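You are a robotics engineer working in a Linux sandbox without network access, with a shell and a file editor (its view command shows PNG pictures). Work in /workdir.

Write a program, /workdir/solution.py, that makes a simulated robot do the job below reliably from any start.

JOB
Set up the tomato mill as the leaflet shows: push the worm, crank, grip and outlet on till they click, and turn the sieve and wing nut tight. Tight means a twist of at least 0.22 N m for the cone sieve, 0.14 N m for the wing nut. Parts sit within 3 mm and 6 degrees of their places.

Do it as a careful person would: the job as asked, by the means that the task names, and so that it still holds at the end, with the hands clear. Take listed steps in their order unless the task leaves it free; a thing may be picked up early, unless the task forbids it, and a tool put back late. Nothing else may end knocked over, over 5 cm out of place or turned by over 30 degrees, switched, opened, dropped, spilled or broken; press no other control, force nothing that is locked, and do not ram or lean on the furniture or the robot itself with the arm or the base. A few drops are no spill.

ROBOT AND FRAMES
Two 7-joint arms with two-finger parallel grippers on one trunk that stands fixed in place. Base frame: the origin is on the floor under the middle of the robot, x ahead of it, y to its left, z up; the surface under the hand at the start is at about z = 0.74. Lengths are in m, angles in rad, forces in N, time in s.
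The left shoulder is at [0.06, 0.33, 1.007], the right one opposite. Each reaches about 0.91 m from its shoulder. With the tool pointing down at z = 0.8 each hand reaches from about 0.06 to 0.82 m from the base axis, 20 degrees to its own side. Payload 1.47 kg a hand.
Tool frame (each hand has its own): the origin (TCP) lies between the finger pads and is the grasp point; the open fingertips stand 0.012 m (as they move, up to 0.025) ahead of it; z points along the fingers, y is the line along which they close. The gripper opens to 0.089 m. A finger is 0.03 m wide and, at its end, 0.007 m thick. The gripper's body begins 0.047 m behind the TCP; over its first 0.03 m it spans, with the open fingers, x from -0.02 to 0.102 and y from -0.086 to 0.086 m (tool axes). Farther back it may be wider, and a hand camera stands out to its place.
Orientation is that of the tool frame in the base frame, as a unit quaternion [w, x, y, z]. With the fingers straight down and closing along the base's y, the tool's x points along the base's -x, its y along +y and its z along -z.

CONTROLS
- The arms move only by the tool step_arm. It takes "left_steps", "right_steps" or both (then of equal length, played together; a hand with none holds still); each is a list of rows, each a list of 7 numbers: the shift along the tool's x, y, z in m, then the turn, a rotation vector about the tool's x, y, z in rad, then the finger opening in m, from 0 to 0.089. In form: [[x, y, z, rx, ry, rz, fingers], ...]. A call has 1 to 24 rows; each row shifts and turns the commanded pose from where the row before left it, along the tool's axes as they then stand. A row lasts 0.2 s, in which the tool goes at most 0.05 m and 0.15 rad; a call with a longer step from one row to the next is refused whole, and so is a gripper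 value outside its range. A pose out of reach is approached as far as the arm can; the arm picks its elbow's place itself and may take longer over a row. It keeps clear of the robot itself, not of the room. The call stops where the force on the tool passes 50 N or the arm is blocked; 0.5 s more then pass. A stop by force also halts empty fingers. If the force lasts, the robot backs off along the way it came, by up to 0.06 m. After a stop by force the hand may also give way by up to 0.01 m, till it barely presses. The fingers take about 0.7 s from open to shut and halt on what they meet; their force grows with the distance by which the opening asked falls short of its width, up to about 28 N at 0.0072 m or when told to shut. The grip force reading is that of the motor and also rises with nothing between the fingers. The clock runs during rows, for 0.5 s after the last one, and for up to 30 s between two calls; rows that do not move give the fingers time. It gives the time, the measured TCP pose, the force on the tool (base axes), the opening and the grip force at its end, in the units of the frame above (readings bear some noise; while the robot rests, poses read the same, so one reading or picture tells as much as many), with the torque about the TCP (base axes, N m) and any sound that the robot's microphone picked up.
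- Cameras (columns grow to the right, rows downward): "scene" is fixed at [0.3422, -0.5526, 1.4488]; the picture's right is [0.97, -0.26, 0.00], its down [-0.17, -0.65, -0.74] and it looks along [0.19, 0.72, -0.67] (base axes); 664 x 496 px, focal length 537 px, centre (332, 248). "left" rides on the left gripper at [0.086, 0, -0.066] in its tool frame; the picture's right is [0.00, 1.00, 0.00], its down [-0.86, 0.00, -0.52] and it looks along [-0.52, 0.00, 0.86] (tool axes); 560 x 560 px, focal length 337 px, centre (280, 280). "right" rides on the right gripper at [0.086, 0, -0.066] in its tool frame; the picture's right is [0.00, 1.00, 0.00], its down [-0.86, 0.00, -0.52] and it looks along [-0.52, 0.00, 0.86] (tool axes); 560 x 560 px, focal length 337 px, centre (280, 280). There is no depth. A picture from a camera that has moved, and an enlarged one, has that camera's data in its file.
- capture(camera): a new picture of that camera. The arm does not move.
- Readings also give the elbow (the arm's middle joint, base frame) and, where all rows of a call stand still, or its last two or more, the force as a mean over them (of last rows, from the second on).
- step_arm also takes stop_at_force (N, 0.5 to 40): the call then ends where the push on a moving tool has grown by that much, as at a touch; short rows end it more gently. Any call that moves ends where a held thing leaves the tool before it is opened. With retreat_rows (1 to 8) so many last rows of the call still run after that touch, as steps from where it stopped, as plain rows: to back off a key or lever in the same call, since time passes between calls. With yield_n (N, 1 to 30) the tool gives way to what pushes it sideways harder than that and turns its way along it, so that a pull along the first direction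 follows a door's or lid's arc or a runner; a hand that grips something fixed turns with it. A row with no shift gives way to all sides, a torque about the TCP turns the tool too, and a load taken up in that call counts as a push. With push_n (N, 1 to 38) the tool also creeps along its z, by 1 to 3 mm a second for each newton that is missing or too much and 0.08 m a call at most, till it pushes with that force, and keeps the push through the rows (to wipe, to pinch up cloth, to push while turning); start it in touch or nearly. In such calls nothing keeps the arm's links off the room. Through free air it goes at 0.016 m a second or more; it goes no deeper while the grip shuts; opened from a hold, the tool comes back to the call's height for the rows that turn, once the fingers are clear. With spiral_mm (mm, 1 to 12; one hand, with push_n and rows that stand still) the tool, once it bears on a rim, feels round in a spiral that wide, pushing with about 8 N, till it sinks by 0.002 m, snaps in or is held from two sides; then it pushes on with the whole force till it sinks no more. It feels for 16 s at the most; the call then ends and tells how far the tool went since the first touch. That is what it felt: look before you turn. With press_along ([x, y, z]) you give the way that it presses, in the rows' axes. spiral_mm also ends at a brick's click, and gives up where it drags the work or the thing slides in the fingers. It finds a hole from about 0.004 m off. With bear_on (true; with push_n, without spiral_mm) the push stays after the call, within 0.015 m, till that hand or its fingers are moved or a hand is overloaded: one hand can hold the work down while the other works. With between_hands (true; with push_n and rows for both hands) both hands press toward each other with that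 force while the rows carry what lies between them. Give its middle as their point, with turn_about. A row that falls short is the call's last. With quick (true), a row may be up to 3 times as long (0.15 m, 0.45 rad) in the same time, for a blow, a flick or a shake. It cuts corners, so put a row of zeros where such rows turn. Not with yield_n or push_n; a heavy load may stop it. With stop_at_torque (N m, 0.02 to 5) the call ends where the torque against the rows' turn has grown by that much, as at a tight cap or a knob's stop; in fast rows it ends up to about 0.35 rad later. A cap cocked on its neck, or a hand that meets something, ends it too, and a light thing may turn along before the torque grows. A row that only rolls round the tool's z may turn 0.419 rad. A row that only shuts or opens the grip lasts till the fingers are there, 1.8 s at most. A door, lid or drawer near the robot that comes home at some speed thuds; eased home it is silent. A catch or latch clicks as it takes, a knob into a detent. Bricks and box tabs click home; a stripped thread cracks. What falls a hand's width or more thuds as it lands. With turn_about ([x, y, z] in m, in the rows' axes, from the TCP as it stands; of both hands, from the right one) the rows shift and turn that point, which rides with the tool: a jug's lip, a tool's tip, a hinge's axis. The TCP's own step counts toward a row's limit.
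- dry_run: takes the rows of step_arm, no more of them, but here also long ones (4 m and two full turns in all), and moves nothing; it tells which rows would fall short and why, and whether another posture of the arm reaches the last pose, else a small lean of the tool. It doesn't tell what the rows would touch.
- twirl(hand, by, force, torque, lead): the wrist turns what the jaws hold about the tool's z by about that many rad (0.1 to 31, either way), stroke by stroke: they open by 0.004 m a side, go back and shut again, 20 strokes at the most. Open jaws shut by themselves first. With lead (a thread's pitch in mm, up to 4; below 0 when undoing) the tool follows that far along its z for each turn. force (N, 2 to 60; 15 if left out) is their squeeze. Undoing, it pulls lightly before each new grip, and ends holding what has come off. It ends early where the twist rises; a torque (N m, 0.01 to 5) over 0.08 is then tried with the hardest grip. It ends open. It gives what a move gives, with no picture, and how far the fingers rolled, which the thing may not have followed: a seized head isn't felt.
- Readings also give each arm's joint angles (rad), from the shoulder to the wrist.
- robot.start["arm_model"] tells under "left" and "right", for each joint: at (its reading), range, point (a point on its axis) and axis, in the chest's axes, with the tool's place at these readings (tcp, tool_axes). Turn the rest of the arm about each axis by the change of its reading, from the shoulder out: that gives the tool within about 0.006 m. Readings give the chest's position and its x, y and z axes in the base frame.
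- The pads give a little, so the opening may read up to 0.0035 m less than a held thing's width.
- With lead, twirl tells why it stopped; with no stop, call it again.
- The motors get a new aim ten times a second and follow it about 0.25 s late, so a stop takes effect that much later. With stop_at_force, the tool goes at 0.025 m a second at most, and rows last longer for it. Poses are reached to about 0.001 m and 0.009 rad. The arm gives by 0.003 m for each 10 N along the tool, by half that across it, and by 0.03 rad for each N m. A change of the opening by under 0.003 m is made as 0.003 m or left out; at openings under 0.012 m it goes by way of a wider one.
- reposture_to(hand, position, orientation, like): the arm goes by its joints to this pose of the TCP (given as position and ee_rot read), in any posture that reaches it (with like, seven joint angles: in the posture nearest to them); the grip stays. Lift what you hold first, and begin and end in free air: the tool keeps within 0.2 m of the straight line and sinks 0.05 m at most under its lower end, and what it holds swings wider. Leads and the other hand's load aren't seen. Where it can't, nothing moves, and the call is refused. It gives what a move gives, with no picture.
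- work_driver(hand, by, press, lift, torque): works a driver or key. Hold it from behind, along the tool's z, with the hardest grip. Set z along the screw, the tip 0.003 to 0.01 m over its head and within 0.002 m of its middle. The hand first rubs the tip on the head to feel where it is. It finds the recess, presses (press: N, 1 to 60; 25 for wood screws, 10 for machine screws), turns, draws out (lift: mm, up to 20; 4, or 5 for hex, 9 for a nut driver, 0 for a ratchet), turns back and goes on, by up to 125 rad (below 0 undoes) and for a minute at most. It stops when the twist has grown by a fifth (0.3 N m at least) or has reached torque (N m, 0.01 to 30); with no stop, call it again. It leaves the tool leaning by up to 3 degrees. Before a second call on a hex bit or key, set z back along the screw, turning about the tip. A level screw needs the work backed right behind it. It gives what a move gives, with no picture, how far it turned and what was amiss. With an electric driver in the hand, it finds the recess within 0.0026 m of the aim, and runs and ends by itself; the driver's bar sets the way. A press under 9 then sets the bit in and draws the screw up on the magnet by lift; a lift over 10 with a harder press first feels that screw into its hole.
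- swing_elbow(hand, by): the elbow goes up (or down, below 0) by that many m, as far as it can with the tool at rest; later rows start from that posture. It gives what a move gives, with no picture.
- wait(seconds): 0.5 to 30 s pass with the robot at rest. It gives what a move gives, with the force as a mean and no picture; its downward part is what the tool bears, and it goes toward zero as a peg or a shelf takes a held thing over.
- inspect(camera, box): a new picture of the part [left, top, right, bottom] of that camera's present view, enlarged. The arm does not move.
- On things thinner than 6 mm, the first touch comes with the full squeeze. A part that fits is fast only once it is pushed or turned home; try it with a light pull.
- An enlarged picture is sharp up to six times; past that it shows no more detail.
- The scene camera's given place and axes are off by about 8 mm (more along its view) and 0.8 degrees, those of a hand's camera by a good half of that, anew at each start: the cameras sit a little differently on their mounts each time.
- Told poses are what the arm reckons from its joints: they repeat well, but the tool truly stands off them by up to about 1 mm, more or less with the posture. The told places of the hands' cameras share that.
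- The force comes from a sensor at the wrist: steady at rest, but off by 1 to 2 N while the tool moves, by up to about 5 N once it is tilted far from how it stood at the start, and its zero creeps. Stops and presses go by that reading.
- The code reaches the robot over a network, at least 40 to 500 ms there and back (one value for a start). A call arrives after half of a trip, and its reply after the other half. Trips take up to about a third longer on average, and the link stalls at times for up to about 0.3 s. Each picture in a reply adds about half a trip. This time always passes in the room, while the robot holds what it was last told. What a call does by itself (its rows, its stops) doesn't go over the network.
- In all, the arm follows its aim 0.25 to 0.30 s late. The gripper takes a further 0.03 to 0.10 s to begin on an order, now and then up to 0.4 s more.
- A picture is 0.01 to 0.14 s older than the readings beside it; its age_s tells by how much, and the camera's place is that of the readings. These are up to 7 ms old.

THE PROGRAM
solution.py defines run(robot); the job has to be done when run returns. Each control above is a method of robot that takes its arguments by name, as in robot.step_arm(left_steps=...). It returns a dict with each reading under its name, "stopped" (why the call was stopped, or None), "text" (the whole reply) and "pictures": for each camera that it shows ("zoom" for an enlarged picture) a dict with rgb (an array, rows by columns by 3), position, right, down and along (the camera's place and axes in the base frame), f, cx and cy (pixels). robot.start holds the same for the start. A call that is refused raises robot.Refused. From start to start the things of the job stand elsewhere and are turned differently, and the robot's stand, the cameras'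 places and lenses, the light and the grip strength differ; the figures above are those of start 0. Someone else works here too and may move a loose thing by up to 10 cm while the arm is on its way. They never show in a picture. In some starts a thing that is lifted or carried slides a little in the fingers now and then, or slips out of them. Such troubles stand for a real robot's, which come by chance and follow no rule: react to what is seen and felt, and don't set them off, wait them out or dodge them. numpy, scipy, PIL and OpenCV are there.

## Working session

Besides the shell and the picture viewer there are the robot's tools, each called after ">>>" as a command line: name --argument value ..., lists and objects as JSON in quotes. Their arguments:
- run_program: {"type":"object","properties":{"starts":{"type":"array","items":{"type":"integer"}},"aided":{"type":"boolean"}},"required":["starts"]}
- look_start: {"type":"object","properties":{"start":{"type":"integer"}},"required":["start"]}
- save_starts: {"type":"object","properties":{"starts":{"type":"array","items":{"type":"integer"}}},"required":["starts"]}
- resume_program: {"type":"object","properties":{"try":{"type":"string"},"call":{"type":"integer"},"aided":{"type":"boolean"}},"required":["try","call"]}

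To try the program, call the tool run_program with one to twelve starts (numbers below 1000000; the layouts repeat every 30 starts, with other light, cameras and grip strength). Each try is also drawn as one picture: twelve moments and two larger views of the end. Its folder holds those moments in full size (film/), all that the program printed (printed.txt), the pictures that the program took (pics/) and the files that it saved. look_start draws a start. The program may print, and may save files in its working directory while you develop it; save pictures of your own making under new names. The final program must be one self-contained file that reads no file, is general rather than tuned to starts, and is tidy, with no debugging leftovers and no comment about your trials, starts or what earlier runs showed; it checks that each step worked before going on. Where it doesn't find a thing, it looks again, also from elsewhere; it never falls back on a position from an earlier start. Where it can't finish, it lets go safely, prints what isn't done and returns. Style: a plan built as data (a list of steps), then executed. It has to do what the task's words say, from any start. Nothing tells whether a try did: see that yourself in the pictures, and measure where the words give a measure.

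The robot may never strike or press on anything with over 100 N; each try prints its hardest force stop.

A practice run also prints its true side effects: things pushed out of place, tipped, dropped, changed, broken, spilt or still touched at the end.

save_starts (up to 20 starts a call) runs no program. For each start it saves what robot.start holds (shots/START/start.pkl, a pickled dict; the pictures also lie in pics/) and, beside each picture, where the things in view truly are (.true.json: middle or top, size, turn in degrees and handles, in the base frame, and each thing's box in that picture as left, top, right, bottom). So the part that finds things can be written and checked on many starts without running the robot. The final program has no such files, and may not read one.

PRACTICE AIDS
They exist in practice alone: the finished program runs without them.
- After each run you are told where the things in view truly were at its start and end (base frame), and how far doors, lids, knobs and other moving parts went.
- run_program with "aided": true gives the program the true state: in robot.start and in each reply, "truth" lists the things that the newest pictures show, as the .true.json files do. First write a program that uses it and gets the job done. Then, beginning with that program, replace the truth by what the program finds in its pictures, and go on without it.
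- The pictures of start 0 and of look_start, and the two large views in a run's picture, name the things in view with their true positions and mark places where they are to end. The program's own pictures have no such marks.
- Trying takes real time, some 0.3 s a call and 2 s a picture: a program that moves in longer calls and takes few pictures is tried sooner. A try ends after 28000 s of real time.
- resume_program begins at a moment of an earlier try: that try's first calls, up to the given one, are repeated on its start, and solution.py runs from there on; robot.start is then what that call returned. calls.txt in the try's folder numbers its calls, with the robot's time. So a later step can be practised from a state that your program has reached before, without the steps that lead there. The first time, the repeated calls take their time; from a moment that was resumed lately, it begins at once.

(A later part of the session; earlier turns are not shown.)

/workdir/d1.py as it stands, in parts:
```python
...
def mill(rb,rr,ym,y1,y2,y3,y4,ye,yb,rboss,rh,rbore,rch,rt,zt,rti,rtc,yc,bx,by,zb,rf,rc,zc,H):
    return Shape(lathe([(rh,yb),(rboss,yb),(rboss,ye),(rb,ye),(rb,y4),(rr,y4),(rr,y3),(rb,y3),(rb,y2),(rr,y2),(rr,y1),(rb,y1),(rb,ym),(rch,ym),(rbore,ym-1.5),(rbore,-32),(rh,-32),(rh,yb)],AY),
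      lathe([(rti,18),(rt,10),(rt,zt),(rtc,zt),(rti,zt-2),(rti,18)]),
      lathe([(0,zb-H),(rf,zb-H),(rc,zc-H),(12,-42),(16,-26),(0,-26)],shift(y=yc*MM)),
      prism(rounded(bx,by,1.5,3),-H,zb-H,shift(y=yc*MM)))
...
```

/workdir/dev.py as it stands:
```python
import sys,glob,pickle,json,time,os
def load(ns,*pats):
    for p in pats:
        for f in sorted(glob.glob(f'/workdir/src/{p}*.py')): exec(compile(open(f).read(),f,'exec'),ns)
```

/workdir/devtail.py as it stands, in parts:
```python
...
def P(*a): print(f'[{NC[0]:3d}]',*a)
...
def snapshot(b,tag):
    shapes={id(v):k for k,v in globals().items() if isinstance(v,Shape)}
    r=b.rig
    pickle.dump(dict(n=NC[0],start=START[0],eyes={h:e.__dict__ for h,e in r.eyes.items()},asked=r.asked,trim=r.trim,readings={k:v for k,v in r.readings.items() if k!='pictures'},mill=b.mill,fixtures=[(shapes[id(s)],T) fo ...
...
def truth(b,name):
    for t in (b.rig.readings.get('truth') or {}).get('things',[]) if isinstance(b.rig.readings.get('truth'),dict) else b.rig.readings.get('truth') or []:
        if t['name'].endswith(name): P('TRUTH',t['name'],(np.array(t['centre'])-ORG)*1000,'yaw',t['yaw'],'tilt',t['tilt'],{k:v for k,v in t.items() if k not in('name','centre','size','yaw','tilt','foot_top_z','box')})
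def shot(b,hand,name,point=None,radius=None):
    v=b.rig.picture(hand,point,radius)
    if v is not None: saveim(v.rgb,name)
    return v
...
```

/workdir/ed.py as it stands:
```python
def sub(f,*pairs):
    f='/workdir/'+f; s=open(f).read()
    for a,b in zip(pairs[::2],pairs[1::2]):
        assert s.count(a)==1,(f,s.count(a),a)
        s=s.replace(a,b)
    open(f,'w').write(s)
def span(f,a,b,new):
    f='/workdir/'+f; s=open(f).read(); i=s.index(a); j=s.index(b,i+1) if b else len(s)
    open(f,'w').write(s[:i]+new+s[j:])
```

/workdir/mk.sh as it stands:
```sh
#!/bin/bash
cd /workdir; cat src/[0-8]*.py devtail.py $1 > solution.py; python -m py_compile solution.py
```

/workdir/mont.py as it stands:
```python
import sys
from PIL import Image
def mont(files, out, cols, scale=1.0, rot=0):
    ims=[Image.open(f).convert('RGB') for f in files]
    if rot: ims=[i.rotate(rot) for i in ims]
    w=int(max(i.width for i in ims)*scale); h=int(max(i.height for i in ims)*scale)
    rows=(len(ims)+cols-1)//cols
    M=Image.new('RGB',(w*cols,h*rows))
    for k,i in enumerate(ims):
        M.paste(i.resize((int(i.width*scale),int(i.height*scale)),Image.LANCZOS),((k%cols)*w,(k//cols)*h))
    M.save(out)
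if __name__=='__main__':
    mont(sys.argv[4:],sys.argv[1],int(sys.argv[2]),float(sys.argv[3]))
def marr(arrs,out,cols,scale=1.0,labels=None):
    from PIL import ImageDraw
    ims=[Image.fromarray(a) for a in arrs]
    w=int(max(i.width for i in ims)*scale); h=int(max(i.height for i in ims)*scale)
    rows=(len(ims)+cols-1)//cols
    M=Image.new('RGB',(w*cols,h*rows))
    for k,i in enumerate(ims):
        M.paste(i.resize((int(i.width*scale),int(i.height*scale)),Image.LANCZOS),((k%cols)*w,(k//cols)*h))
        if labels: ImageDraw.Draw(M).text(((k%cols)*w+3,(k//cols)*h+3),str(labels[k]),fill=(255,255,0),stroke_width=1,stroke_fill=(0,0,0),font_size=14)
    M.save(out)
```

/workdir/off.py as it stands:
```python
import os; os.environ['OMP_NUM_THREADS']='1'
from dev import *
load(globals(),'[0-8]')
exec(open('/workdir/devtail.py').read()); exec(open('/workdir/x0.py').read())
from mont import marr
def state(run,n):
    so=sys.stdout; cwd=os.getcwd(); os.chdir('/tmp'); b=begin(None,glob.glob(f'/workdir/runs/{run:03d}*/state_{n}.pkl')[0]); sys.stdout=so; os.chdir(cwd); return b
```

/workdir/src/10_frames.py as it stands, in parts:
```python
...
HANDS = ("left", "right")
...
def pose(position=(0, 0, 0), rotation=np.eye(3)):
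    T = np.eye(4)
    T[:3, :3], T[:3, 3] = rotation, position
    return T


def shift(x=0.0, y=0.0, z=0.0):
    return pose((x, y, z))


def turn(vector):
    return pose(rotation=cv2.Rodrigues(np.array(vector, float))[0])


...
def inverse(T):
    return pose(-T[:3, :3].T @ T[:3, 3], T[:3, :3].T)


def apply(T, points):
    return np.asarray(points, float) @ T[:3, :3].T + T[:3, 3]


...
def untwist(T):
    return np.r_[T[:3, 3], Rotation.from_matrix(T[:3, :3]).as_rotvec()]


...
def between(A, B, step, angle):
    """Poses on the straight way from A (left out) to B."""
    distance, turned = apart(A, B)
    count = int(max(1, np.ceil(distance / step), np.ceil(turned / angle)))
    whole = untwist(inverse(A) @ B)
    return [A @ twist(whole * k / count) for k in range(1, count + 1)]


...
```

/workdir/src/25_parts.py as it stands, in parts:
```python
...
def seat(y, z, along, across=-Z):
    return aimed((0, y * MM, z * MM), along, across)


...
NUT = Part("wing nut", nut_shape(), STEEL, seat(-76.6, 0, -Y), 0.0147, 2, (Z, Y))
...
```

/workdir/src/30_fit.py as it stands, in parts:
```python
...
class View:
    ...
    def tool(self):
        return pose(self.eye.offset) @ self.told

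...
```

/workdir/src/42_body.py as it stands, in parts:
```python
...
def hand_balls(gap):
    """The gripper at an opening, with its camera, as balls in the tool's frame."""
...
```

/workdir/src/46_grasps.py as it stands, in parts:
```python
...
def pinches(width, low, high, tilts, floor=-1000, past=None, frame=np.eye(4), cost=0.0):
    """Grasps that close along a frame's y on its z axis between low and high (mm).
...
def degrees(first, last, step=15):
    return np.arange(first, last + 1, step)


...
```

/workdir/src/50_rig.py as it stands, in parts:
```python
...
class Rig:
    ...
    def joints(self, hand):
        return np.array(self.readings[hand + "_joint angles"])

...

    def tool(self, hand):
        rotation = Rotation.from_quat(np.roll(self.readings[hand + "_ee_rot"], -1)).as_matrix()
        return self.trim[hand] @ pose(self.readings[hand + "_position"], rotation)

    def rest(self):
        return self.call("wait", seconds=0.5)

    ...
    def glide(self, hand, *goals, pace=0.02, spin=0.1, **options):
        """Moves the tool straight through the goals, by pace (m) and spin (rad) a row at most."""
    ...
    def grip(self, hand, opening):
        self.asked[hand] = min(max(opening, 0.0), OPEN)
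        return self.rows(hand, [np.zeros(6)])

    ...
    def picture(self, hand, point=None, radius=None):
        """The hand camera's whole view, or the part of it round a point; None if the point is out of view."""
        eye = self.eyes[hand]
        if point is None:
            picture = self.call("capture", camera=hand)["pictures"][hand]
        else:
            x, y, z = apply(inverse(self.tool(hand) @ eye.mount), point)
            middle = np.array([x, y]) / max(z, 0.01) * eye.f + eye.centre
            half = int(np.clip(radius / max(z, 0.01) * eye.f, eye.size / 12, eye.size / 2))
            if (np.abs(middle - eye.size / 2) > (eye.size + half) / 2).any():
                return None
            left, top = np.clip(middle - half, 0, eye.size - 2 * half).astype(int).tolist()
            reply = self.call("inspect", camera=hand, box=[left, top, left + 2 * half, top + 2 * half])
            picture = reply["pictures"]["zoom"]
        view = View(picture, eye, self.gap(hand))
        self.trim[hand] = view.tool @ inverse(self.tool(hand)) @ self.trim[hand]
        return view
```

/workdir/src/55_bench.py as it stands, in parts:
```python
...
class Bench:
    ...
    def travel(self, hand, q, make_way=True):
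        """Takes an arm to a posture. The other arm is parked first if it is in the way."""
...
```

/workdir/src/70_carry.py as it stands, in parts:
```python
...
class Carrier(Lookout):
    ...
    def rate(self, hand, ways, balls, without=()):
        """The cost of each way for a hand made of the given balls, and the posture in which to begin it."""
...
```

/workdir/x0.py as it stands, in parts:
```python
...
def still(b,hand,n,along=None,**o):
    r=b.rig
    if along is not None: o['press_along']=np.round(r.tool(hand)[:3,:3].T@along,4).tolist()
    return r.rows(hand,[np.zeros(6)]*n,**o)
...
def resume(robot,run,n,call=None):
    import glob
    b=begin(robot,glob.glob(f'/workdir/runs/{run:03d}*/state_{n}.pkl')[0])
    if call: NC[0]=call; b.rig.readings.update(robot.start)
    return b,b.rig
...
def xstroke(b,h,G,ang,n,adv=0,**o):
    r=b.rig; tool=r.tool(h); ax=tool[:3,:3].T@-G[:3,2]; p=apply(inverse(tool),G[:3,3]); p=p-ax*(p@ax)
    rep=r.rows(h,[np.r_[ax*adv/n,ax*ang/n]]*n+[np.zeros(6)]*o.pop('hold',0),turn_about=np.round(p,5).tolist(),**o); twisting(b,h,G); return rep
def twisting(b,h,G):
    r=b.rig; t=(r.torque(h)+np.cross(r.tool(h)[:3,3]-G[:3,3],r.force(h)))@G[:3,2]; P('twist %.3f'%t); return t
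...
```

View /workdir/v/m1.png

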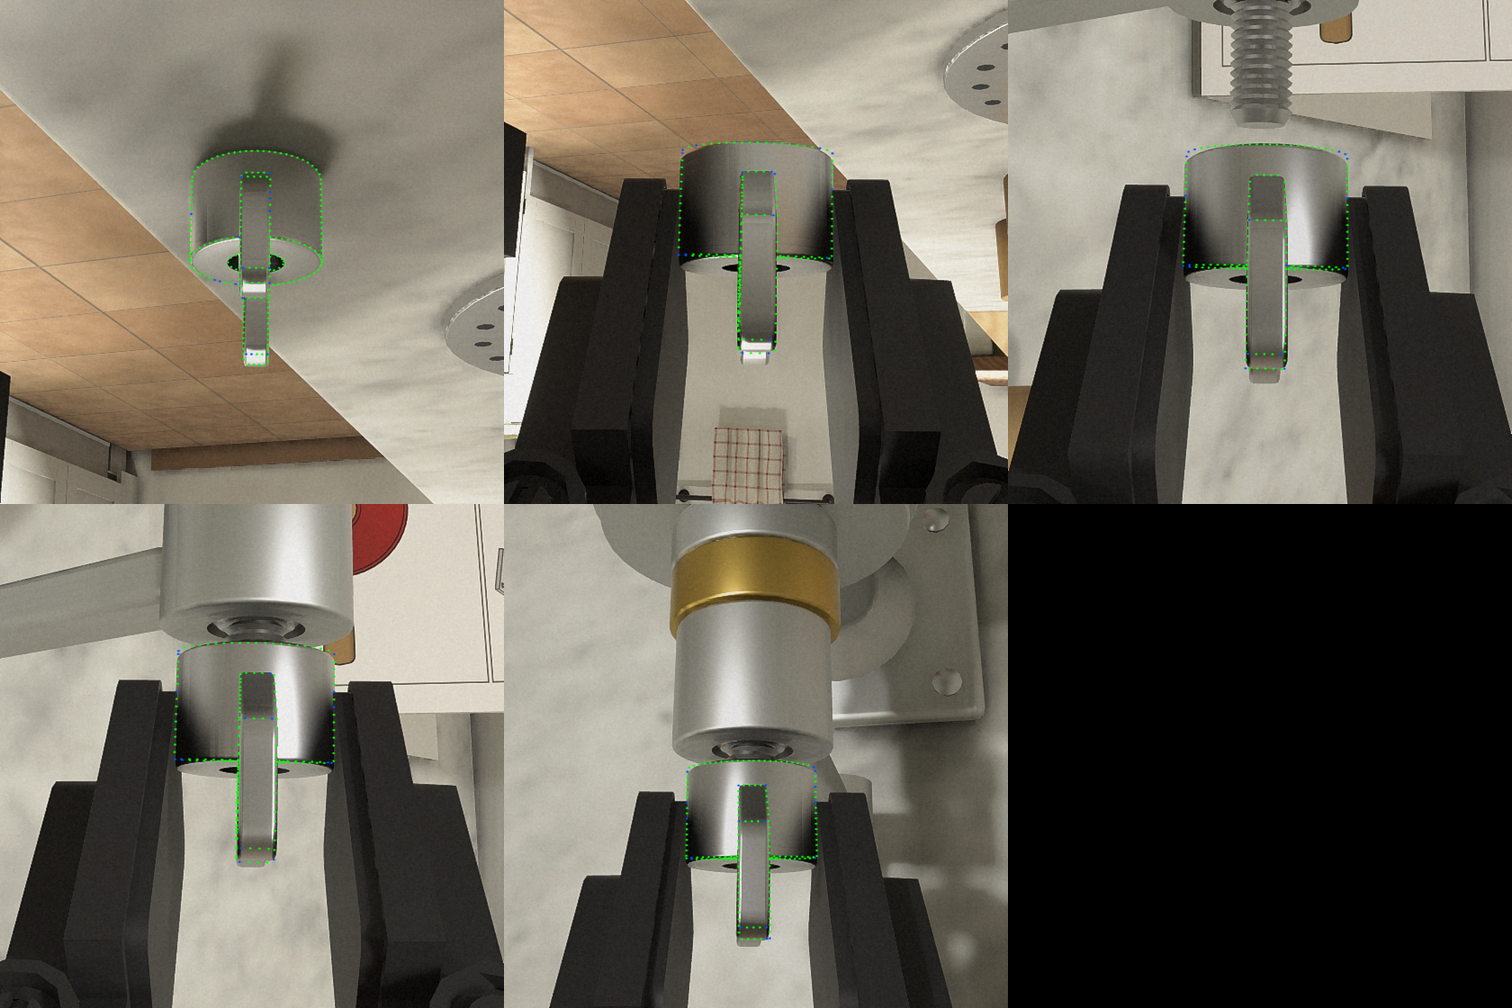

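>>> resume_program --try "023_start0" --call 264 --aided true

```text
start 0: the program crashed; ended at 450 s after 12 calls; force stops 0; side effects: none; picture: runs/024_start0/film.png
truly, at the start (base frame, m): brass bush middle [0.642, -0.152, 0.745], turned -152.0 degrees; red hopper middle [0.436, 0.39, 0.778], turned 28.0 degrees; beech pusher middle [0.498, -0.118, 0.796], turned 177.0 degrees; sauce dish middle [0.657, 0.298, 0.758], turned 63.0 degrees; skin cup middle [0.721, 0.121, 0.763], turned 150.0 degrees; white worm middle [0.431, 0.171, 0.766], turned 88.0 degrees; cone sieve middle [0.515, 0.238, 0.794], turned 110.0 degrees; skin outlet middle [0.631, 0.141, 0.759], turned -26.0 degrees; mill crank middle [0.501, -0.019, 0.752], turned -9.0 degrees; wing nut middle [0.377, -0.178, 0.753], turned 72.0 degrees; crank grip middle [0.706, -0.129, 0.768], turned -20.0 degrees; oak stave middle [0.545, -0.249, 0.801], turned -180.0 degrees; worm rest middle [0.43, 0.16, 0.751], turned -92.0 degrees
truly, at the end (base frame, m): brass bush middle [0.65, -0.032, 0.87], turned -180.0 degrees; red hopper middle [0.436, 0.39, 0.778], turned 28.0 degrees; beech pusher middle [0.498, -0.118, 0.796], turned 177.0 degrees; sauce dish middle [0.657, 0.298, 0.758], turned 63.0 degrees; skin cup middle [0.721, 0.121, 0.763], turned 150.0 degrees; white worm middle [0.65, 0.044, 0.87], turned -180.0 degrees; cone sieve middle [0.515, 0.238, 0.794], turned 110.0 degrees; skin outlet middle [0.631, 0.141, 0.759], turned -26.0 degrees; mill crank middle [0.65, -0.062, 0.825], turned 180.0 degrees; wing nut middle [0.65, -0.073, 0.87], turned 0.0 degrees; crank grip middle [0.706, -0.129, 0.768], turned -20.0 degrees; worm rest middle [0.43, 0.16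, 0.751], turned -92.0 degrees
Traceback (most recent call last):
  File "solution.py", line 1536, in run
    rep=xstroke(b,h,G,np.pi/2,16,stop_at_torque=.15,hold=2); r.rest(); twisting(b,h,G)
  File "solution.py", line 1522, in xstroke
    rep=r.rows(h,[np.r_[ax*adv/n,ax*ang/n]]*n+[np.zeros(6)]*o.pop('hold',0),turn_about=np.round(p,5).tolist(),**o); twisting(b,h,G); return rep
  File "solution.py", line 1058, in rows
    return self.call("step_arm", **{hand + "_steps": rows}, **options)
           ~~~~~~~~~^^^^^^^^^^^^^^^^^^^^^^^^^^^^^^^^^^^^^^^^^^^^^^^^^^
  File "solution.py", line 1376, in _logged
    try: r=_call(self,control,**kw)
           ~~~~~^^^^^^^^^^^^^^^^^^^
  File "solution.py", line 1033, in call
    raise Setback(f"{control} was refused: {refusal}") from None
<run_path>.Setback: step_arm was refused: row 1 steps farther than a row can; nothing moved
```

```bash
cd /workdir && ./sh 200 4 0.5 | sed 's/turn_about: [^]]*]//'
```

```text
/workdir/runs/024_start0
[264] [[ 0.42 0. -0.91 0.01]
 [ 0. -1. 0. 0. ]
 [-0.91 -0. -0.42 0.03]
 [ 0. 0. 0. 1. ]]
 265 t=431.9 r p=[ 1.95 -111.2 8.29] F=[-0.3 -0.8 0.1] M=[ 0.09 0.03 -0.02] g=58.1/0.1 
 266 t=433.4 r p=[ 7.22 -163.6 58. ] F=[-0.4 -0.5 0. ] M=[ 0.09 0.02 -0.03] g=58.1/0.0 
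[266] [inf]
 267 t=435.0 reposture_to r p=[ -7.98 -172.71 124.91] F=[-0.4 -1.1 0.2] M=[ 0.12 0.03 -0.04] g=58.1/0.0 dq 0.01 
 268 t=437.5 reposture_to r p=[ 83.6 -353.68 694.35] F=[ 0.5 -0.5 0. ] M=[0.04 0.08 0.15] g=58.1/0.1 dq 0.04 
 269 t=439.2 reposture_to r p=[-677.7 -362.5 1076.1] F=[ 3.9 -0.4 0.2] M=[ 0.04 -0.35 0.05] g=58.1/0.0 dq 0.03 
 270 t=440.4 wait r p=[-690.92 -362.89 1073.89] F=[ 0.6 -1. 0.5] M=[-0.02 -0.01 0.05] g=58.1/0.1 
 271 t=442.1 r p=[-692.22 -363.42 1074.52] F=[ 0.7 -1.3 0.1] M=[-0.03 -0.03 0.05] g=58.1/0.0 right hand out of reach, approached as far as the arm can: row 1 (row 1: joint 4 at its end (1 is at the sh
 272 t=443.0 r p=[-687.68 -358.4 1072.32] F=[ 0.5 -0.8 0.6] M=[0. 0. 0.05] g=58.1/0.1 right hand out of reach, approached as far as the arm can: row 1 (row 1: joint 4 at its end (1 is at the shoulder)
 273 t=446.8 r p=[-652.5 -281.92 1092.11] F=[ 0.6 -0.8 0.3] M=[0.01 0. 0.08] g=58.1/0.1 right hand out of reach, approached as far as the arm can: row 4 (row 4: the arm is stretched; short by 0.004 m 
 274 t=447.9 wait r p=[-652.3 -281.92 1092.11] F=[ 0.5 -0.8 0.5] M=[0.01 0.02 0.08] g=58.1/0.0 
[274] SNAPSHOT station real 46s cpu 3s
[274] twist -0.893
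 275 t=450.0 r p=[-651.31 -282.11 1092.32] F=[ 0.5 -1. 0.4] M=[-0.01 0.03 0.07] g=0.0/22.4 
[275] twist -0.838
[276] REFUSED was refused: row 1 steps farther than a row can; nothing moved
    rep=xstroke(b,h,G,np.pi/2,16,stop_at_torque=.15,hold=2); r.rest(); twisting(b,h,G)
  File "solution.py", line 1522, in xstroke
    rep=r.rows(h,[np.r_[ax*adv/n,ax*ang/n]]*n+[np.zeros(6)]*o.pop('hold',0),turn_about=np.round(p,5).tolist(),**o); twisting(b,h,G); return rep
  File "solution.py", line 1058, in rows
    return self.call("step_arm", **{hand + "_steps": rows}, **options)
           ~~~~~~~~~^^^^^^^^^^^^^^^^^^^^^^^^^^^^^^^^^^^^^^^^^^^^^^^^^^
  File "solution.py", line 1376, in _logged
    try: r=_call(self,control,**kw)
           ~~~~~^^^^^^^^^^^^^^^^^^^
  File "solution.py", line 1033, in call
    raise Setback(f"{control} was refused: {refusal}") from None
<run_path>.Setback: step_arm was refused: row 1 steps farther than a row can; nothing moved
```

```bash
cd /workdir && cat > t9.py <<'E'
from off import *
b=state(23,264); r=b.rig; part=NUT; h='right'
G=b.mill@part.seat@shift(z=.0025); b.held.pop(h); b.poses[part]=G; b.mounted.append(part)
for gap in (.036,.052,.058):
  for g in pinches(20,6,24,(45,55,65,75),floor=2):
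    tools=np.array([G@turn(Z*a)@g.tool for a in np.radians(degrees(140,290,5))])
    c,q=b.rate(h,tools[:,None],hand_balls(gap),(part,))
    print(gap,'tilt %3.0f'%np.degrees(np.arctan2(-g.tool[0,2],-g.tool[2,2])),'y%+.0f'%g.tool[1,1],''.join('.' if not np.isfinite(x) else str(min(9,int(x*3))) for x in c),g.tool[:3,3]*1000)
E
python t9.py
```

```text
0.036 tilt  45 y+1 ....73111111222222222359....... [ 7.93  0.   29.3 ]
0.036 tilt  45 y-1 ....61000000000000000147....... [ 7.93  0.   29.3 ]
0.036 tilt  55 y+1 ...51000000000000000011369..... [ 9.    0.   27.85]
0.036 tilt  55 y-1 ...51000000000000000002469..... [ 9.    0.   27.85]
0.036 tilt  65 y+1 ...52100000000011110014........ [10.37  0.   25.73]
0.036 tilt  65 y-1 ...52000000000011110003........ [10.37  0.   25.73]
0.036 tilt  75 y+1 ....5210000000112321015........ [11.49  0.   23.01]
0.036 tilt  75 y-1 ....5100000000112221015........ [11.49  0.   23.01]
0.052 tilt  45 y+1 ....73111111111222222359....... [ 7.93  0.   29.3 ]
0.052 tilt  45 y-1 ....51000000000000000147....... [ 7.93  0.   29.3 ]
0.052 tilt  55 y+1 ...51000000000000000011369..... [ 9.    0.   27.85]
0.052 tilt  55 y-1 ...41000000000000000002469..... [ 9.    0.   27.85]
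0.052 tilt  65 y+1 ...52000000000011100014........ [10.37  0.   25.73]
0.052 tilt  65 y-1 ...51000000000011000003........ [10.37  0.   25.73]
0.052 tilt  75 y+1 ....5200000000112321015........ [11.49  0.   23.01]
0.052 tilt  75 y-1 ....4100000000112210015........ [11.49  0.   23.01]
0.058 tilt  45 y+1 ....73111111111222222359....... [ 7.93  0.   29.3 ]
0.058 tilt  45 y-1 ....51000000000000000147....... [ 7.93  0.   29.3 ]
0.058 tilt  55 y+1 ...51000000000000000011369..... [ 9.    0.   27.85]
0.058 tilt  55 y-1 ...41000000000000000002369..... [ 9.    0.   27.85]
0.058 tilt  65 y+1 ...52000000000011100004........ [10.37  0.   25.73]
0.058 tilt  65 y-1 ...51000000000011000003........ [10.37  0.   25.73]
0.058 tilt  75 y+1 ....5200000000112321015........ [11.49  0.   23.01]
0.058 tilt  75 y-1 ....4100000000112210015........ [11.49  0.   23.01]
```

```bash
cd /workdir && cat > t9.py <<'E'
from off import *
b=state(23,264); r=b.rig; part=NUT; h='right'
G=b.mill@part.seat@shift(z=.0025); b.held.pop(h); b.poses[part]=G; b.mounted.append(part)
m0=b.mill.copy(); fx=list(b.fixtures); ps=dict(b.poses)
def move(x,y):
    D=shift(x-m0[0,3],y-m0[1,3]); b.mill=D@m0; b.fixtures=[(s,D@T) for s,T in fx]; b.poses={p:D@T for p,T in ps.items() if p in b.mounted}
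for xy in ((.65,.02),(.5,.02),(.7,.17),(.6,.27),(.7,.02),(.7,.27)):
  move(*xy); print(xy); G=b.poses[NUT]
  for h in HANDS:
   for g in pinches(20,6,24,(35,45,55,65,80),floor=2)[1::2]:
    o=''
    for sw in (60,90):
        ways=np.array([[G@turn(Z*(a-s))@g.tool for s in np.radians(degrees(0,sw))] for a in np.radians(degrees(210,290,5))])
        c,q=b.rate(h,ways,hand_balls(.055),(part,)); o+=' '+''.join('.' if not np.isfinite(x) else str(min(9,int(x*3))) for x in c)
    if o.strip(' .'): print(h[0],'tilt %3.0f'%np.degrees(np.arctan2(-g.tool[0,2],-g.tool[2,2])),o)
E
python t9.py
```

```text
(0.65, 0.02)
l tilt  80  .........43...... .................
r tilt  35  ..522237......... .................
r tilt  45  ..62000169....... .................
r tilt  55  .5100000343455... .......53........
r tilt  65  .52111112245..... .......522.......
r tilt  80  ...321123234.667. .........334.....
(0.5, 0.02)
l tilt  80  ..521..123....37. ........63.......
r tilt  35  ..522..9......... .................
r tilt  45  ..62113357....... .................
r tilt  55  .3110111467776... .......34.7776...
r tilt  65  11132234533236... ...5223457433....
r tilt  80  1211222235668677. .632222335668688.
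(0.7, 0.17)
l tilt  65  ........64....... .................
l tilt  80  .......32112..... .................
r tilt  35  ..96............. .................
r tilt  45  ....322248....... .................
r tilt  55  .....5335........ .................
r tilt  65  .......736....... .................
r tilt  80  ........423...... .................
(0.6, 0.27)
l tilt  35  ..952259......... .................
l tilt  45  ..941124......... .................
l tilt  55  ..41111123....... ........43.......
l tilt  65  .52111122113..... .......63213.....
l tilt  80  .311111111112237. .......321112747.
r tilt  35  ..7.............. .................
r tilt  45  ..6235........... .................
r tilt  55  ..52112445....... ........45.......
r tilt  65  ....32212223.5... ..........43.5...
r tilt  80  ......6321121127. ............7427.
(0.7, 0.02)
r tilt  35  ..73227.......... .................
r tilt  45  ..9310........... .................
r tilt  55  ...3106439.555... .........9.......
r tilt  65  ....311112.6..... .................
r tilt  80  .....32122237557. ...........47....
(0.7, 0.27)
l tilt  55  .......324....... .................
l tilt  65  ......421113..... .................
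l tilt  80  .....42111112437. ...........548...
r tilt  35  ......6.......... .................
r tilt  45  .......447....... .................
r tilt  55  ........34....... .................
r tilt  65  .........42...... .................
r tilt  80  ...........53227. .................
```

```bash
cd /workdir && cat > e3.py <<'E'
def run(robot):
    b,r=resume(robot,23,264); part=NUT; h='right'
    G=b.mill@part.seat@shift(z=.0025); b.held.pop(h); b.poses[part]=G; b.mounted.append(part)
    g=pinches(20,6,24,(45,),floor=2)[1]
    at=lambda a:G@turn(Z*np.radians(a))@g.tool
    r.grip(h,.056); r.glide(h,r.tool(h)@shift(z=-.06))
    ways=np.array([[at(231)@shift(z=-.06)]+[at(231-a) for a in degrees(0,60)]]); c,q=b.rate(h,ways,hand_balls(.056),(part,)); P(c); assert np.isfinite(c[0])
    b.travel(h,q[0]); shot(b,h,'a',G[:3,3],.04); r.glide(h,at(231)); r.rest(); snapshot(b,'station')
    for k in range(15):
        sw=(50,65,65)[k%3]
        shot(b,h,'a',apply(G,.01*Z),.035); truth(b,'nut')
        twisting(b,h,G); r.grip(h,0); twisting(b,h,G)
        rep=xstroke(b,h,G,np.radians(sw),16,stop_at_torque=.15,hold=2)
        if rep['stopped']: r.rest(); twisting(b,h,G); break
        r.grip(h,.056); twisting(b,h,G)
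        r.glide(h,*[at(a) for a in (190,200,210,220,231)],spin=.14)
    snapshot(b,'end')
E
./mk.sh "x0.py e3.py"
```

```text
(no output)
```

>>> resume_program --try "023_start0" --call 264 --aided true

```text
start 0: the program ran to its end; ended at 447 s after 12 calls; force stops 0; side effects: tm crank is still touched; picture: runs/025_start0/film.png
truly, at the start (base frame, m): brass bush middle [0.642, -0.152, 0.745], turned -152.0 degrees; red hopper middle [0.436, 0.39, 0.778], turned 28.0 degrees; beech pusher middle [0.498, -0.118, 0.796], turned 177.0 degrees; sauce dish middle [0.657, 0.298, 0.758], turned 63.0 degrees; skin cup middle [0.721, 0.121, 0.763], turned 150.0 degrees; white worm middle [0.431, 0.171, 0.766], turned 88.0 degrees; cone sieve middle [0.515, 0.238, 0.794], turned 110.0 degrees; skin outlet middle [0.631, 0.141, 0.759], turned -26.0 degrees; mill crank middle [0.501, -0.019, 0.752], turned -9.0 degrees; wing nut middle [0.377, -0.178, 0.753], turned 72.0 degrees; crank grip middle [0.706, -0.129, 0.768], turned -20.0 degrees; oak stave middle [0.545, -0.249, 0.801], turned -180.0 degrees; worm rest middle [0.43, 0.16, 0.751], turned -92.0 degrees
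truly, at the end (base frame, m): brass bush middle [0.65, -0.032, 0.87], turned -180.0 degrees; red hopper middle [0.436, 0.39, 0.778], turned 28.0 degrees; sauce dish middle [0.657, 0.298, 0.758], turned 63.0 degrees; skin cup middle [0.721, 0.121, 0.763], turned 150.0 degrees; white worm middle [0.65, 0.044, 0.87], turned -180.0 degrees; cone sieve middle [0.515, 0.238, 0.794], turned 110.0 degrees; skin outlet middle [0.631, 0.141, 0.759], turned -26.0 degrees; mill crank middle [0.65, -0.062, 0.825], turned 176.0 degrees; wing nut middle [0.65, -0.073, 0.87], turned -180.0 degrees; crank grip middle [0.706, -0.129, 0.768], turned -20.0 degrees; oak stave middle [0.665, -0.249, 0.801], turned -180.0 degrees; oak stave middle [0.625, -0.249, 0.801], turned -180.0 degrees; oak stave middle [0.705, -0.249, 0.801], turned -180.0 degrees; oak stave middle [0.585, -0.249, 0.801], turned -180.0 degrees; oak stave middle [0.545, -0.249, 0.801], turned -180.0 degrees; stave holder middle [0.625, -0.275, 0.752], turned -90.0 degrees
```

```bash
cd /workdir && ./sh 260 4 0.5 | sed 's/turn_about: [^]]*]//'
```

```text
/workdir/runs/025_start0
 265 t=432.5 r p=[ 1.65 -111.31 7.97] F=[-0.3 -0.8 0. ] M=[ 0.1 0.03 -0.02] g=56.1/0.0 
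 266 t=434.1 r p=[ 7.91 -164.42 57.67] F=[-0.2 -0.9 0.1] M=[ 0.1 0.04 -0.01] g=56.1/0.2 
[266] [0.23]
 267 t=436.3 reposture_to r p=[ 4.91 -124.66 63.63] F=[ 0. -1.1 -0.2] M=[0.13 0.06 0.06] g=56.1/0.0 dq 0.02 
 268 t=438.1 reposture_to r p=[ -39.18 -153.12 32.5 ] F=[ 0.4 -0.9 -0.1] M=[0.1 0.08 0.16] g=56.1/0.1 dq 0.11 
 269 t=439.3 wait r p=[ -39.08 -153.11 32.5 ] F=[ 0.4 -1. -0.3] M=[0.12 0.07 0.16] g=56.1/0.1 
 271 t=441.1 r p=[ -2.48 -92.07 -8.55] F=[ 0. -0.9 -0.1] M=[0.09 0.06 0.12] g=56.1/0.1 
 272 t=442.3 wait r p=[ -2.57 -91.86 -8.66] F=[ 0.1 -1.1 -0.2] M=[0.11 0.07 0.14] g=56.1/0.0 
[272] SNAPSHOT station real 12s cpu 4s
[273] TRUTH wing nut [ -0.31 -91.35 -0.02] yaw 0.0 tilt 90 {}
[273] twist -0.069
 274 t=444.4 r p=[ -1.16 -97.88 1.83] F=[ 2.4 -2.9 7. ] M=[0.04 0.14 0.23] g=38.7/27.4 
[274] twist -0.152
 275 t=446.2 r {, stop_at_torque: 0.15} p=[ -1.07 -98.11 1.45] F=[ 1.2 -1.1 0.8] M=[-0.03 0.36 0.25] g=25.5/27.6 STOP | stopped in row 4 (right hand): the held thing left the tool; the commanded pose is now the measure
[275] twist -0.362
 276 t=447.3 wait r p=[ -1.07 -98.11 1.45] F=[ 1.7 -1.2 1.8] M=[-0.03 0.34 0.24] g=25.5/27.9 
[276] twist -0.344
[276] SNAPSHOT end real 20s cpu 4s
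```

View /workdir/v/m1.png

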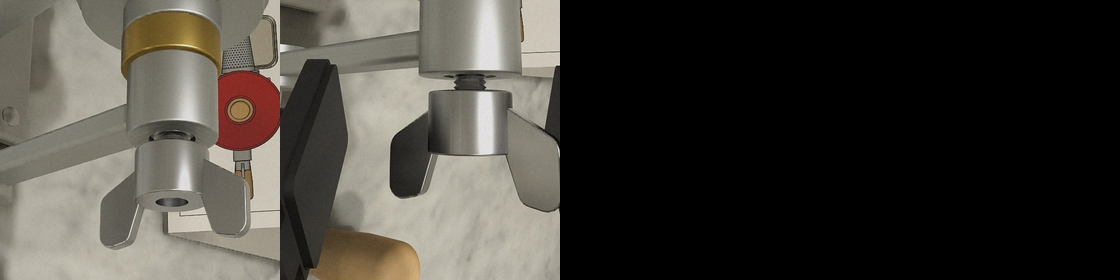

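```bash
cd /workdir && tail -13 runs/025_start0/calls.txt | cut -c1-600; ./lg 017 200 | tail -12; ./lg 018 200 | tail -22
```

```text
264 429.1 s capture
265 432.5 s step_arm
266 434.1 s step_arm
267 436.3 s reposture_to
268 438.1 s reposture_to
269 439.3 s wait
270 439.4 s inspect
271 441.1 s step_arm
272 442.3 s wait
273 442.5 s inspect
274 444.4 s step_arm
275 446.2 s step_arm
276 447.3 s wait
 157 t=282.2 r {push_n: 6, spiral_mm: 3} p=[ -0.22 -75.34 2.24] F=[-0.1 -1.7 -0.7] M=[ 0.17 0.05 -0.01] g=27.9/27.8 STOP | the right tool went since the first touch: [-0.0002, 0.0279, -0.0004] | stopp
 158 t=283.3 r {stop_at_force: 4} p=[ -0.32 -75.34 2.14] F=[-0.2 -1.7 -0.4] M=[0.18 0.07 0.03] g=27.9/27.7 STOP | stopped in row 2 (right hand): dF
[158] at [-1.01 0.22 -0.27] [-0.04 0.24 -0.08]
[158] at [-1.01 0.22 -0.27] [-0.04 0.24 -0.08]
[159] load bush 0.6181850942443667 change in tool [-0.24 -0.02 0.17 0. 0.51 -0.01] middle [ -0.2 -50.63 -1.32]
[159] TRUTH brass bush [ -0.31 -50.35 -0.02] yaw 180.0 tilt 90 {}
 160 t=285.0 r p=[ -0.19 -75.29 1.84] F=[-0.1 -1.1 -0.4] M=[0.17 0.07 0.02] g=44.0/0.1 
 161 t=286.5 r p=[ 0.01 -127.26 32.33] F=[ 0. -1. -0.2] M=[0.12 0.09 0.03] g=44.0/0.0 
 162 t=287.6 wait r p=[ 0.11 -127.06 32.03] F=[ 0. -0.9 -0.2] M=[0.12 0.08 0.03] g=44.0/0.0 
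[163] seated 0.8071747326239594 [ -0.33 1. -1.43 -0.1 -179.53 -0.6 ]
[163] TRUTH brass bush [ -0.31 -50.35 -0.02] yaw -180.0 tilt 90 {}
[163] SNAPSHOT bush on real 58s cpu 8s
[188] TRUTH crank grip [ 55.69 -147.35 -102.02] yaw -20.0 tilt 0 {}
[188] SNAPSHOT slid real 78s cpu 11s
 189 t=328.3 r p=[ 44.39 -69.25 15.67] F=[0.2 0.3 0. ] M=[-0.04 0.05 0. ] g=21.6/0.0 
[190] TRUTH mill crank [-33.31 -84.35 -31.02] yaw 180.0 tilt 90 {}
[190] TRUTH crank grip [ 55.69 -147.35 -102.02] yaw -20.0 tilt 0 {}
 191 t=329.7 wait r p=[ 44.19 -69.25 15.25] F=[0.3 0.2 0.1] M=[-0.03 0.06 0.01] g=21.6/0.0 
[192] TRUTH mill crank [ 10.69 -84.35 -44.02] yaw 2.0 tilt 90 {}
[192] TRUTH crank grip [ 55.69 -147.35 -102.02] yaw -20.0 tilt 0 {}
 193 t=331.1 wait r p=[ 44.28 -69.24 15.44] F=[0.2 0.2 0.1] M=[-0.03 0.05 0.01] g=21.6/0.0 
[194] TRUTH mill crank [ -1.31 -85.35 -46.02] yaw 175.0 tilt 90 {}
[194] TRUTH crank grip [ 55.69 -147.35 -102.02] yaw -20.0 tilt 0 {}
 195 t=332.6 wait r p=[ 44.28 -69.24 15.44] F=[0.4 0.2 0.1] M=[-0.03 0.07 0.01] g=21.6/0.1 
[196] TRUTH mill crank [ -1.31 -85.35 -46.02] yaw 173.0 tilt 90 {}
[196] TRUTH crank grip [ 55.69 -147.35 -102.02] yaw -20.0 tilt 0 {}
 197 t=334.0 wait r p=[ 44.28 -69.24 15.44] F=[0.2 0.2 0. ] M=[-0.02 0.05 0.01] g=21.6/0.0 
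 198 t=334.9 r p=[ 44.28 -69.24 15.44] F=[0.2 0.2 0.1] M=[-0.02 0.05 0.01] g=21.6/0.2 
 199 t=336.4 r p=[ 29.53 -68.09 73.95] F=[-0.1 0.2 0. ] M=[-0.02 0.01 0.01] g=21.6/0.0 
 200 t=337.6 wait r p=[ 29.43 -67.99 73.85] F=[-0.2 0.3 0.2] M=[-0.04 0.01 0.01] g=21.6/0.1 
[201] seated 0.3704733194469066 [-0.21 0.17 -0.79 -1.1 1.14 -0.12]
[201] TRUTH mill crank [ -1.31 -85.35 -46.02] yaw 173.0 tilt 90 {}
[201] TRUTH crank grip [ 55.69 -147.35 -102.02] yaw -20.0 tilt 0 {}
[201] SNAPSHOT crank hangs real 95s cpu 11s
```

```bash
cd /workdir && cat > e3.py <<'E'
def run(robot):
    b,r=resume(robot,23,264); part=NUT; h='right'
    r.grip(h,.056); P(r.joints(h),untwist(r.trim[h])*1000,r.readings['right_position'],r.tool(h))
    T=r.tool(h)
    poses=[T]+between(T,T@shift(z=-.06),.02,.1); P([untwist(inverse(a) @ b)*1000 for a, b in zip(poses, poses[1:])])
    rep=r.glide(h,r.tool(h)@shift(z=-.06)); P(rep['text'])
    still(b,h,3); P(r.joints(h)); still(b,h,3); P(r.joints(h))
E
./mk.sh "x0.py e3.py"
```

```text
(no output)
```

>>> resume_program --try "023_start0" --call 264

```text
start 0: the program ran to its end; ended at 436 s after 4 calls; force stops 0; side effects: none; picture: runs/026_start0/film.png
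truly, at the start (base frame, m): brass bush middle [0.642, -0.152, 0.745], turned -152.0 degrees; red hopper middle [0.436, 0.39, 0.778], turned 28.0 degrees; beech pusher middle [0.498, -0.118, 0.796], turned 177.0 degrees; sauce dish middle [0.657, 0.298, 0.758], turned 63.0 degrees; skin cup middle [0.721, 0.121, 0.763], turned 150.0 degrees; white worm middle [0.431, 0.171, 0.766], turned 88.0 degrees; cone sieve middle [0.515, 0.238, 0.794], turned 110.0 degrees; skin outlet middle [0.631, 0.141, 0.759], turned -26.0 degrees; mill crank middle [0.501, -0.019, 0.752], turned -9.0 degrees; wing nut middle [0.377, -0.178, 0.753], turned 72.0 degrees; crank grip middle [0.706, -0.129, 0.768], turned -20.0 degrees; oak stave middle [0.545, -0.249, 0.801], turned -180.0 degrees; worm rest middle [0.43, 0.16, 0.751], turned -92.0 degrees
truly, at the end (base frame, m): brass bush middle [0.65, -0.032, 0.87], turned -180.0 degrees; red hopper middle [0.436, 0.39, 0.778], turned 28.0 degrees; beech pusher middle [0.498, -0.118, 0.796], turned 177.0 degrees; sauce dish middle [0.657, 0.298, 0.758], turned 63.0 degrees; skin cup middle [0.721, 0.121, 0.763], turned 150.0 degrees; white worm middle [0.65, 0.044, 0.87], turned -180.0 degrees; cone sieve middle [0.515, 0.238, 0.794], turned 110.0 degrees; skin outlet middle [0.631, 0.141, 0.759], turned -26.0 degrees; mill crank middle [0.65, -0.062, 0.825], turned 180.0 degrees; wing nut middle [0.65, -0.073, 0.87], turned 0.0 degrees; crank grip middle [0.706, -0.129, 0.768], turned -20.0 degrees; oak stave middle [0.665, -0.249, 0.801], turned -180.0 degrees; oak stave middle [0.625, -0.249, 0.801], turned -180.0 degrees; oak stave middle [0.705, -0.249, 0.801], turned -180.0 degrees; oak stave middle [0.585, -0.249, 0.801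], turned -180.0 degrees; oak stave middle [0.545, -0.249, 0.801], turned -180.0 degrees
```

```bash
cd /workdir && ./lg "" 400
```

```text
/workdir/runs/026_start0
 265 t=431.7 r p=[ 1.65 -111.31 7.97] F=[-0.3 -0.8 0. ] M=[ 0.1 0.04 -0.02] g=56.1/0.0 
[265] [-0.5 0.96 0.91 1.47 0.21 1.02 -1.43] [ 7.71 -8.39 -49.61 1.42 -1.04 0.26] [0.652, -0.0928, 0.878] [[ 0.18 0.97 -0.15 0.65]
 [ 0.68 0.02 0.78 -0.09]
 [ 0.78 -0.25 -0.67 0.88]
 [ 0. 0. 0. 1. ]]
[265] [array([ 0.52, -1.23, -17.31, 0. , -0. , 0. ]), array([ 0.52, -1.23, -17.31, 0. , -0. , 0. ]), array([ 0.52, -1.23, -17.31, 0. , -0. , 0. ]), array([ 0.52, -1.23, -17.31, 0. , -0. , 0. ])]
 266 t=433.2 r p=[ 8.01 -164.01 57.25] F=[-0.1 -0.6 -0.3] M=[0.12 0.06 0. ] g=56.1/0.2 
[266] t: 433.2
left_position: [0.3199, 0.3487, 1.1011]
left_ee_rot: [0.0, 0.383, 0.924, 0.001]
left_contact_force: [-0.3, -0.4, 0.8]
left_wrist_torque: [0.07, -0.03, 0.0]
left_finger_gap: 0.0499
left_gripper_force: 0.0
left_joint angles: [-0.269, -0.737, 0.122, 2.271, 0.08, 1.602, 2.182]
left_elbow: [-0.0909, 0.282, 1.2591]
right_position: [0.6592, -0.1439, 0.9249]
right_ee_rot: [-0.368, 0.671, 0.607, 0.215]
right_contact_force: [-0.1, -0.6, -0.3]
right_wrist_torque: [0.12, 0.06, 0.0]
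right_finger_gap: 0.0561
right_gripper_force: 0.2
right_joint angles: [-0.576, 0.904, 0.922, 1.403, 0.218, 1.171, -1.431]
right_elbow: [0.2921, -0.4312, 1.163]

chest position: [0.0, 0.0, 1.007]
chest axes: [[1.0, 0.0, 0.0], [0.0, 1.0, 0.0], [0.0, 0.0, 1.0]]
 267 t=434.4 r p=[ 8.41 -164.31 57.57] F=[-0.1 -0.8 -0.3] M=[0.14 0.06 0.01] g=56.1/0.0 
[267] [-0.58 0.91 0.92 1.4 0.22 1.17 -1.43]
 268 t=435.7 r p=[ 8.41 -164.31 57.46] F=[ 0. -0.9 -0.2] M=[0.13 0.06 0.01] g=56.1/0.1 
[268] [-0.58 0.91 0.92 1.4 0.22 1.17 -1.43]
```

```bash
cd /workdir && python - <<'E'
from ed import *
sub('src/50_rig.py','''    def tool(self, hand):
        rotation = Rotation.from_quat(np.roll(self.readings[hand + "_ee_rot"], -1)).as_matrix()
        return self.trim[hand] @ pose(self.readings[hand + "_position"], rotation)
''','''    def told(self, hand):
        rotation = Rotation.from_quat(np.roll(self.readings[hand + "_ee_rot"], -1)).as_matrix()
        return pose(self.readings[hand + "_position"], rotation)

    def tool(self, hand):
        return self.trim[hand] @ self.told(hand)
''','view.tool @ inverse(self.tool(hand)) @ self.trim[hand]','view.tool @ inverse(self.told(hand))')
E
cat > e3.py <<'E'
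def run(robot):
    b,r=resume(robot,23,264); part=NUT; h='right'; r.picture(h); r.picture('left')
    G=b.mill@part.seat@shift(z=.0025); b.held.pop(h); b.poses[part]=G; b.mounted.append(part)
    g=pinches(20,6,24,(45,),floor=2)[1]
    at=lambda a:G@turn(Z*np.radians(a))@g.tool
    r.grip(h,.056); r.glide(h,r.tool(h)@shift(z=-.06))
    ways=np.array([[at(231)@shift(z=-.06)]+[at(231-a) for a in degrees(0,60)]]); c,q=b.rate(h,ways,hand_balls(.056),(part,)); P(c); assert np.isfinite(c[0])
    b.travel(h,q[0]); shot(b,h,'a',G[:3,3],.04); r.glide(h,at(231)); r.rest(); snapshot(b,'station')
    for k in range(15):
        sw=(50,65,65)[k%3]
        shot(b,h,'a',apply(G,.01*Z),.035); truth(b,'nut')
        twisting(b,h,G); r.grip(h,0); twisting(b,h,G)
        rep=xstroke(b,h,G,np.radians(sw),16,stop_at_torque=.15,hold=2)
        if rep['stopped']: r.rest(); twisting(b,h,G); break
        r.grip(h,.056); twisting(b,h,G)
        r.glide(h,*[at(a) for a in (190,200,210,220,231)],spin=.14)
    snapshot(b,'end')
E
./mk.sh "x0.py e3.py"
```

```text
(no output)
```

>>> resume_program --try "023_start0" --call 264 --aided true

```text
start 0: the program ran to its end; ended at 446 s after 14 calls; force stops 0; side effects: tm nut is still touched; picture: runs/027_start0/film.png
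truly, at the start (base frame, m): brass bush middle [0.642, -0.152, 0.745], turned -152.0 degrees; red hopper middle [0.436, 0.39, 0.778], turned 28.0 degrees; beech pusher middle [0.498, -0.118, 0.796], turned 177.0 degrees; sauce dish middle [0.657, 0.298, 0.758], turned 63.0 degrees; skin cup middle [0.721, 0.121, 0.763], turned 150.0 degrees; white worm middle [0.431, 0.171, 0.766], turned 88.0 degrees; cone sieve middle [0.515, 0.238, 0.794], turned 110.0 degrees; skin outlet middle [0.631, 0.141, 0.759], turned -26.0 degrees; mill crank middle [0.501, -0.019, 0.752], turned -9.0 degrees; wing nut middle [0.377, -0.178, 0.753], turned 72.0 degrees; crank grip middle [0.706, -0.129, 0.768], turned -20.0 degrees; oak stave middle [0.545, -0.249, 0.801], turned -180.0 degrees; worm rest middle [0.43, 0.16, 0.751], turned -92.0 degrees
truly, at the end (base frame, m): brass bush middle [0.65, -0.032, 0.87], turned -180.0 degrees; red hopper middle [0.436, 0.39, 0.778], turned 28.0 degrees; sauce dish middle [0.657, 0.298, 0.758], turned 63.0 degrees; skin cup middle [0.721, 0.121, 0.763], turned 150.0 degrees; white worm middle [0.65, 0.044, 0.87], turned -180.0 degrees; cone sieve middle [0.515, 0.238, 0.794], turned 110.0 degrees; skin outlet middle [0.631, 0.141, 0.759], turned -26.0 degrees; mill crank middle [0.65, -0.062, 0.825], turned 180.0 degrees; wing nut middle [0.65, -0.073, 0.87], turned 180.0 degrees; crank grip middle [0.706, -0.129, 0.768], turned -20.0 degrees; oak stave middle [0.625, -0.249, 0.801], turned -180.0 degrees; oak stave middle [0.665, -0.249, 0.801], turned -180.0 degrees; oak stave middle [0.585, -0.249, 0.801], turned -180.0 degrees; oak stave middle [0.705, -0.249, 0.801], turned -180.0 degrees; oak stave middle [0.545, -0.249, 0.801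], turned -180.0 degrees; stave holder middle [0.625, -0.275, 0.752], turned -90.0 degrees
```

```bash
cd /workdir && ./sh 220 4 0.5 | sed 's/turn_about: [^]]*]//'
```

```text
/workdir/runs/027_start0
 267 t=432.0 r p=[ 1.65 -111.29 7.88] F=[-0.3 -0.8 0. ] M=[ 0.1 0.04 -0.02] g=56.1/0.0 
 268 t=433.5 r p=[ 11.52 -156.75 46.82] F=[-0.2 -0.7 -0.2] M=[ 0.11 0.05 -0.01] g=56.1/0.0 
[268] [0.23]
 269 t=435.5 reposture_to r p=[ 33.19 -196.19 81.38] F=[ 0. -0.8 -0.3] M=[0.14 0.06 0.05] g=56.1/0.1 dq 0.00 
 270 t=437.6 reposture_to r p=[ -39.27 -151.54 31.58] F=[ 0.1 -0.9 0. ] M=[0.08 0.08 0.13] g=56.1/0.0 dq 0.09 
 271 t=438.8 wait r p=[ -39.27 -151.24 31.38] F=[ 0.1 -1. -0.1] M=[0.1 0.07 0.14] g=56.1/0.0 
 273 t=440.6 r p=[ -5.43 -108.37 3.97] F=[ 0.1 -1. -0.1] M=[0.1 0.07 0.13] g=56.1/0.1 
 274 t=441.8 wait r p=[ -5.54 -108.57 4.17] F=[ 0.1 -0.9 -0.1] M=[0.09 0.07 0.13] g=56.1/0.0 
[274] SNAPSHOT station real 11s cpu 3s
[275] TRUTH wing nut [ -0.31 -91.35 -0.02] yaw 0.0 tilt 90 {}
[275] twist -0.070
 276 t=443.9 r p=[ -5.51 -108.34 4.2 ] F=[ 1.2 -1. 0.1] M=[-0.04 0.12 0.16] g=38.7/26.4 
[276] twist -0.126
 277 t=444.9 r {, stop_at_torque: 0.15} p=[ -5.81 -108.24 5.4 ] F=[-0.2 -2.1 1.4] M=[0.21 0.05 0.12] g=19.6/28.0 STOP | stopped in row 3 (right hand): the held thing left the tool;
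[277] twist -0.057
 278 t=446.1 wait r p=[ -5.81 -108.24 5.4 ] F=[ 0.2 -1.6 0.4] M=[0.23 0.07 0.1 ] g=19.6/27.7 
[278] twist -0.074
[278] SNAPSHOT end real 16s cpu 3s
```

View /workdir/v/m1.png

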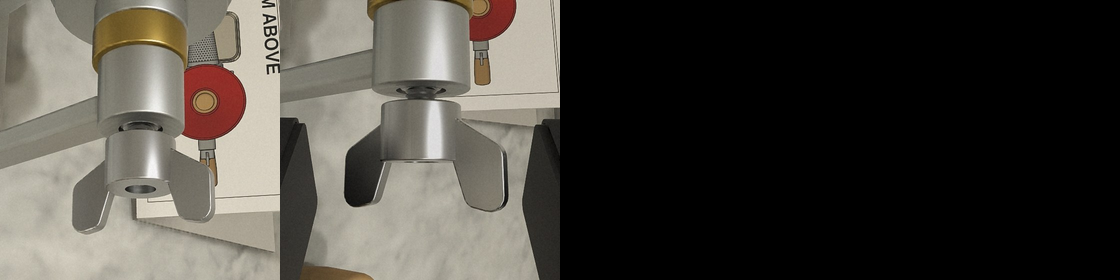

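```bash
cd /workdir && cat > e3.py <<'E'
def run(robot):
    b,r=resume(robot,23,264); part=NUT; h='right'; r.picture(h); r.picture('left')
    G=b.mill@part.seat@shift(z=.0025); b.held.pop(h); b.poses[part]=G; b.mounted.append(part)
    g=pinches(20,6,24,(65,),floor=2)[1]
    at=lambda a:G@turn(Z*np.radians(a))@g.tool
    r.grip(h,.056); r.glide(h,r.tool(h)@shift(z=-.06))
    ways=np.array([[at(165)@shift(z=-.06)]+[at(165+a) for a in degrees(0,90)]]); c,q=b.rate(h,ways,hand_balls(.056),(part,)); P(c); assert np.isfinite(c[0])
    b.travel(h,q[0]); shot(b,h,'a',G[:3,3],.04); r.glide(h,at(165)); r.rest(); snapshot(b,'station')
    for k in range(15):
        r.glide(h,*[at(a) for a in degrees(180,255)],spin=.14); P(r.joints(h))
        shot(b,h,'a',apply(G,.01*Z),.035); truth(b,'nut')
        twisting(b,h,G); r.grip(h,0); twisting(b,h,G)
        rep=xstroke(b,h,G,np.pi/2,20,stop_at_torque=.15,hold=2)
        if rep['stopped']: r.rest(); twisting(b,h,G); break
        r.grip(h,.056); twisting(b,h,G)
    snapshot(b,'end')
E
./mk.sh "x0.py e3.py"
```

```text
(no output)
```

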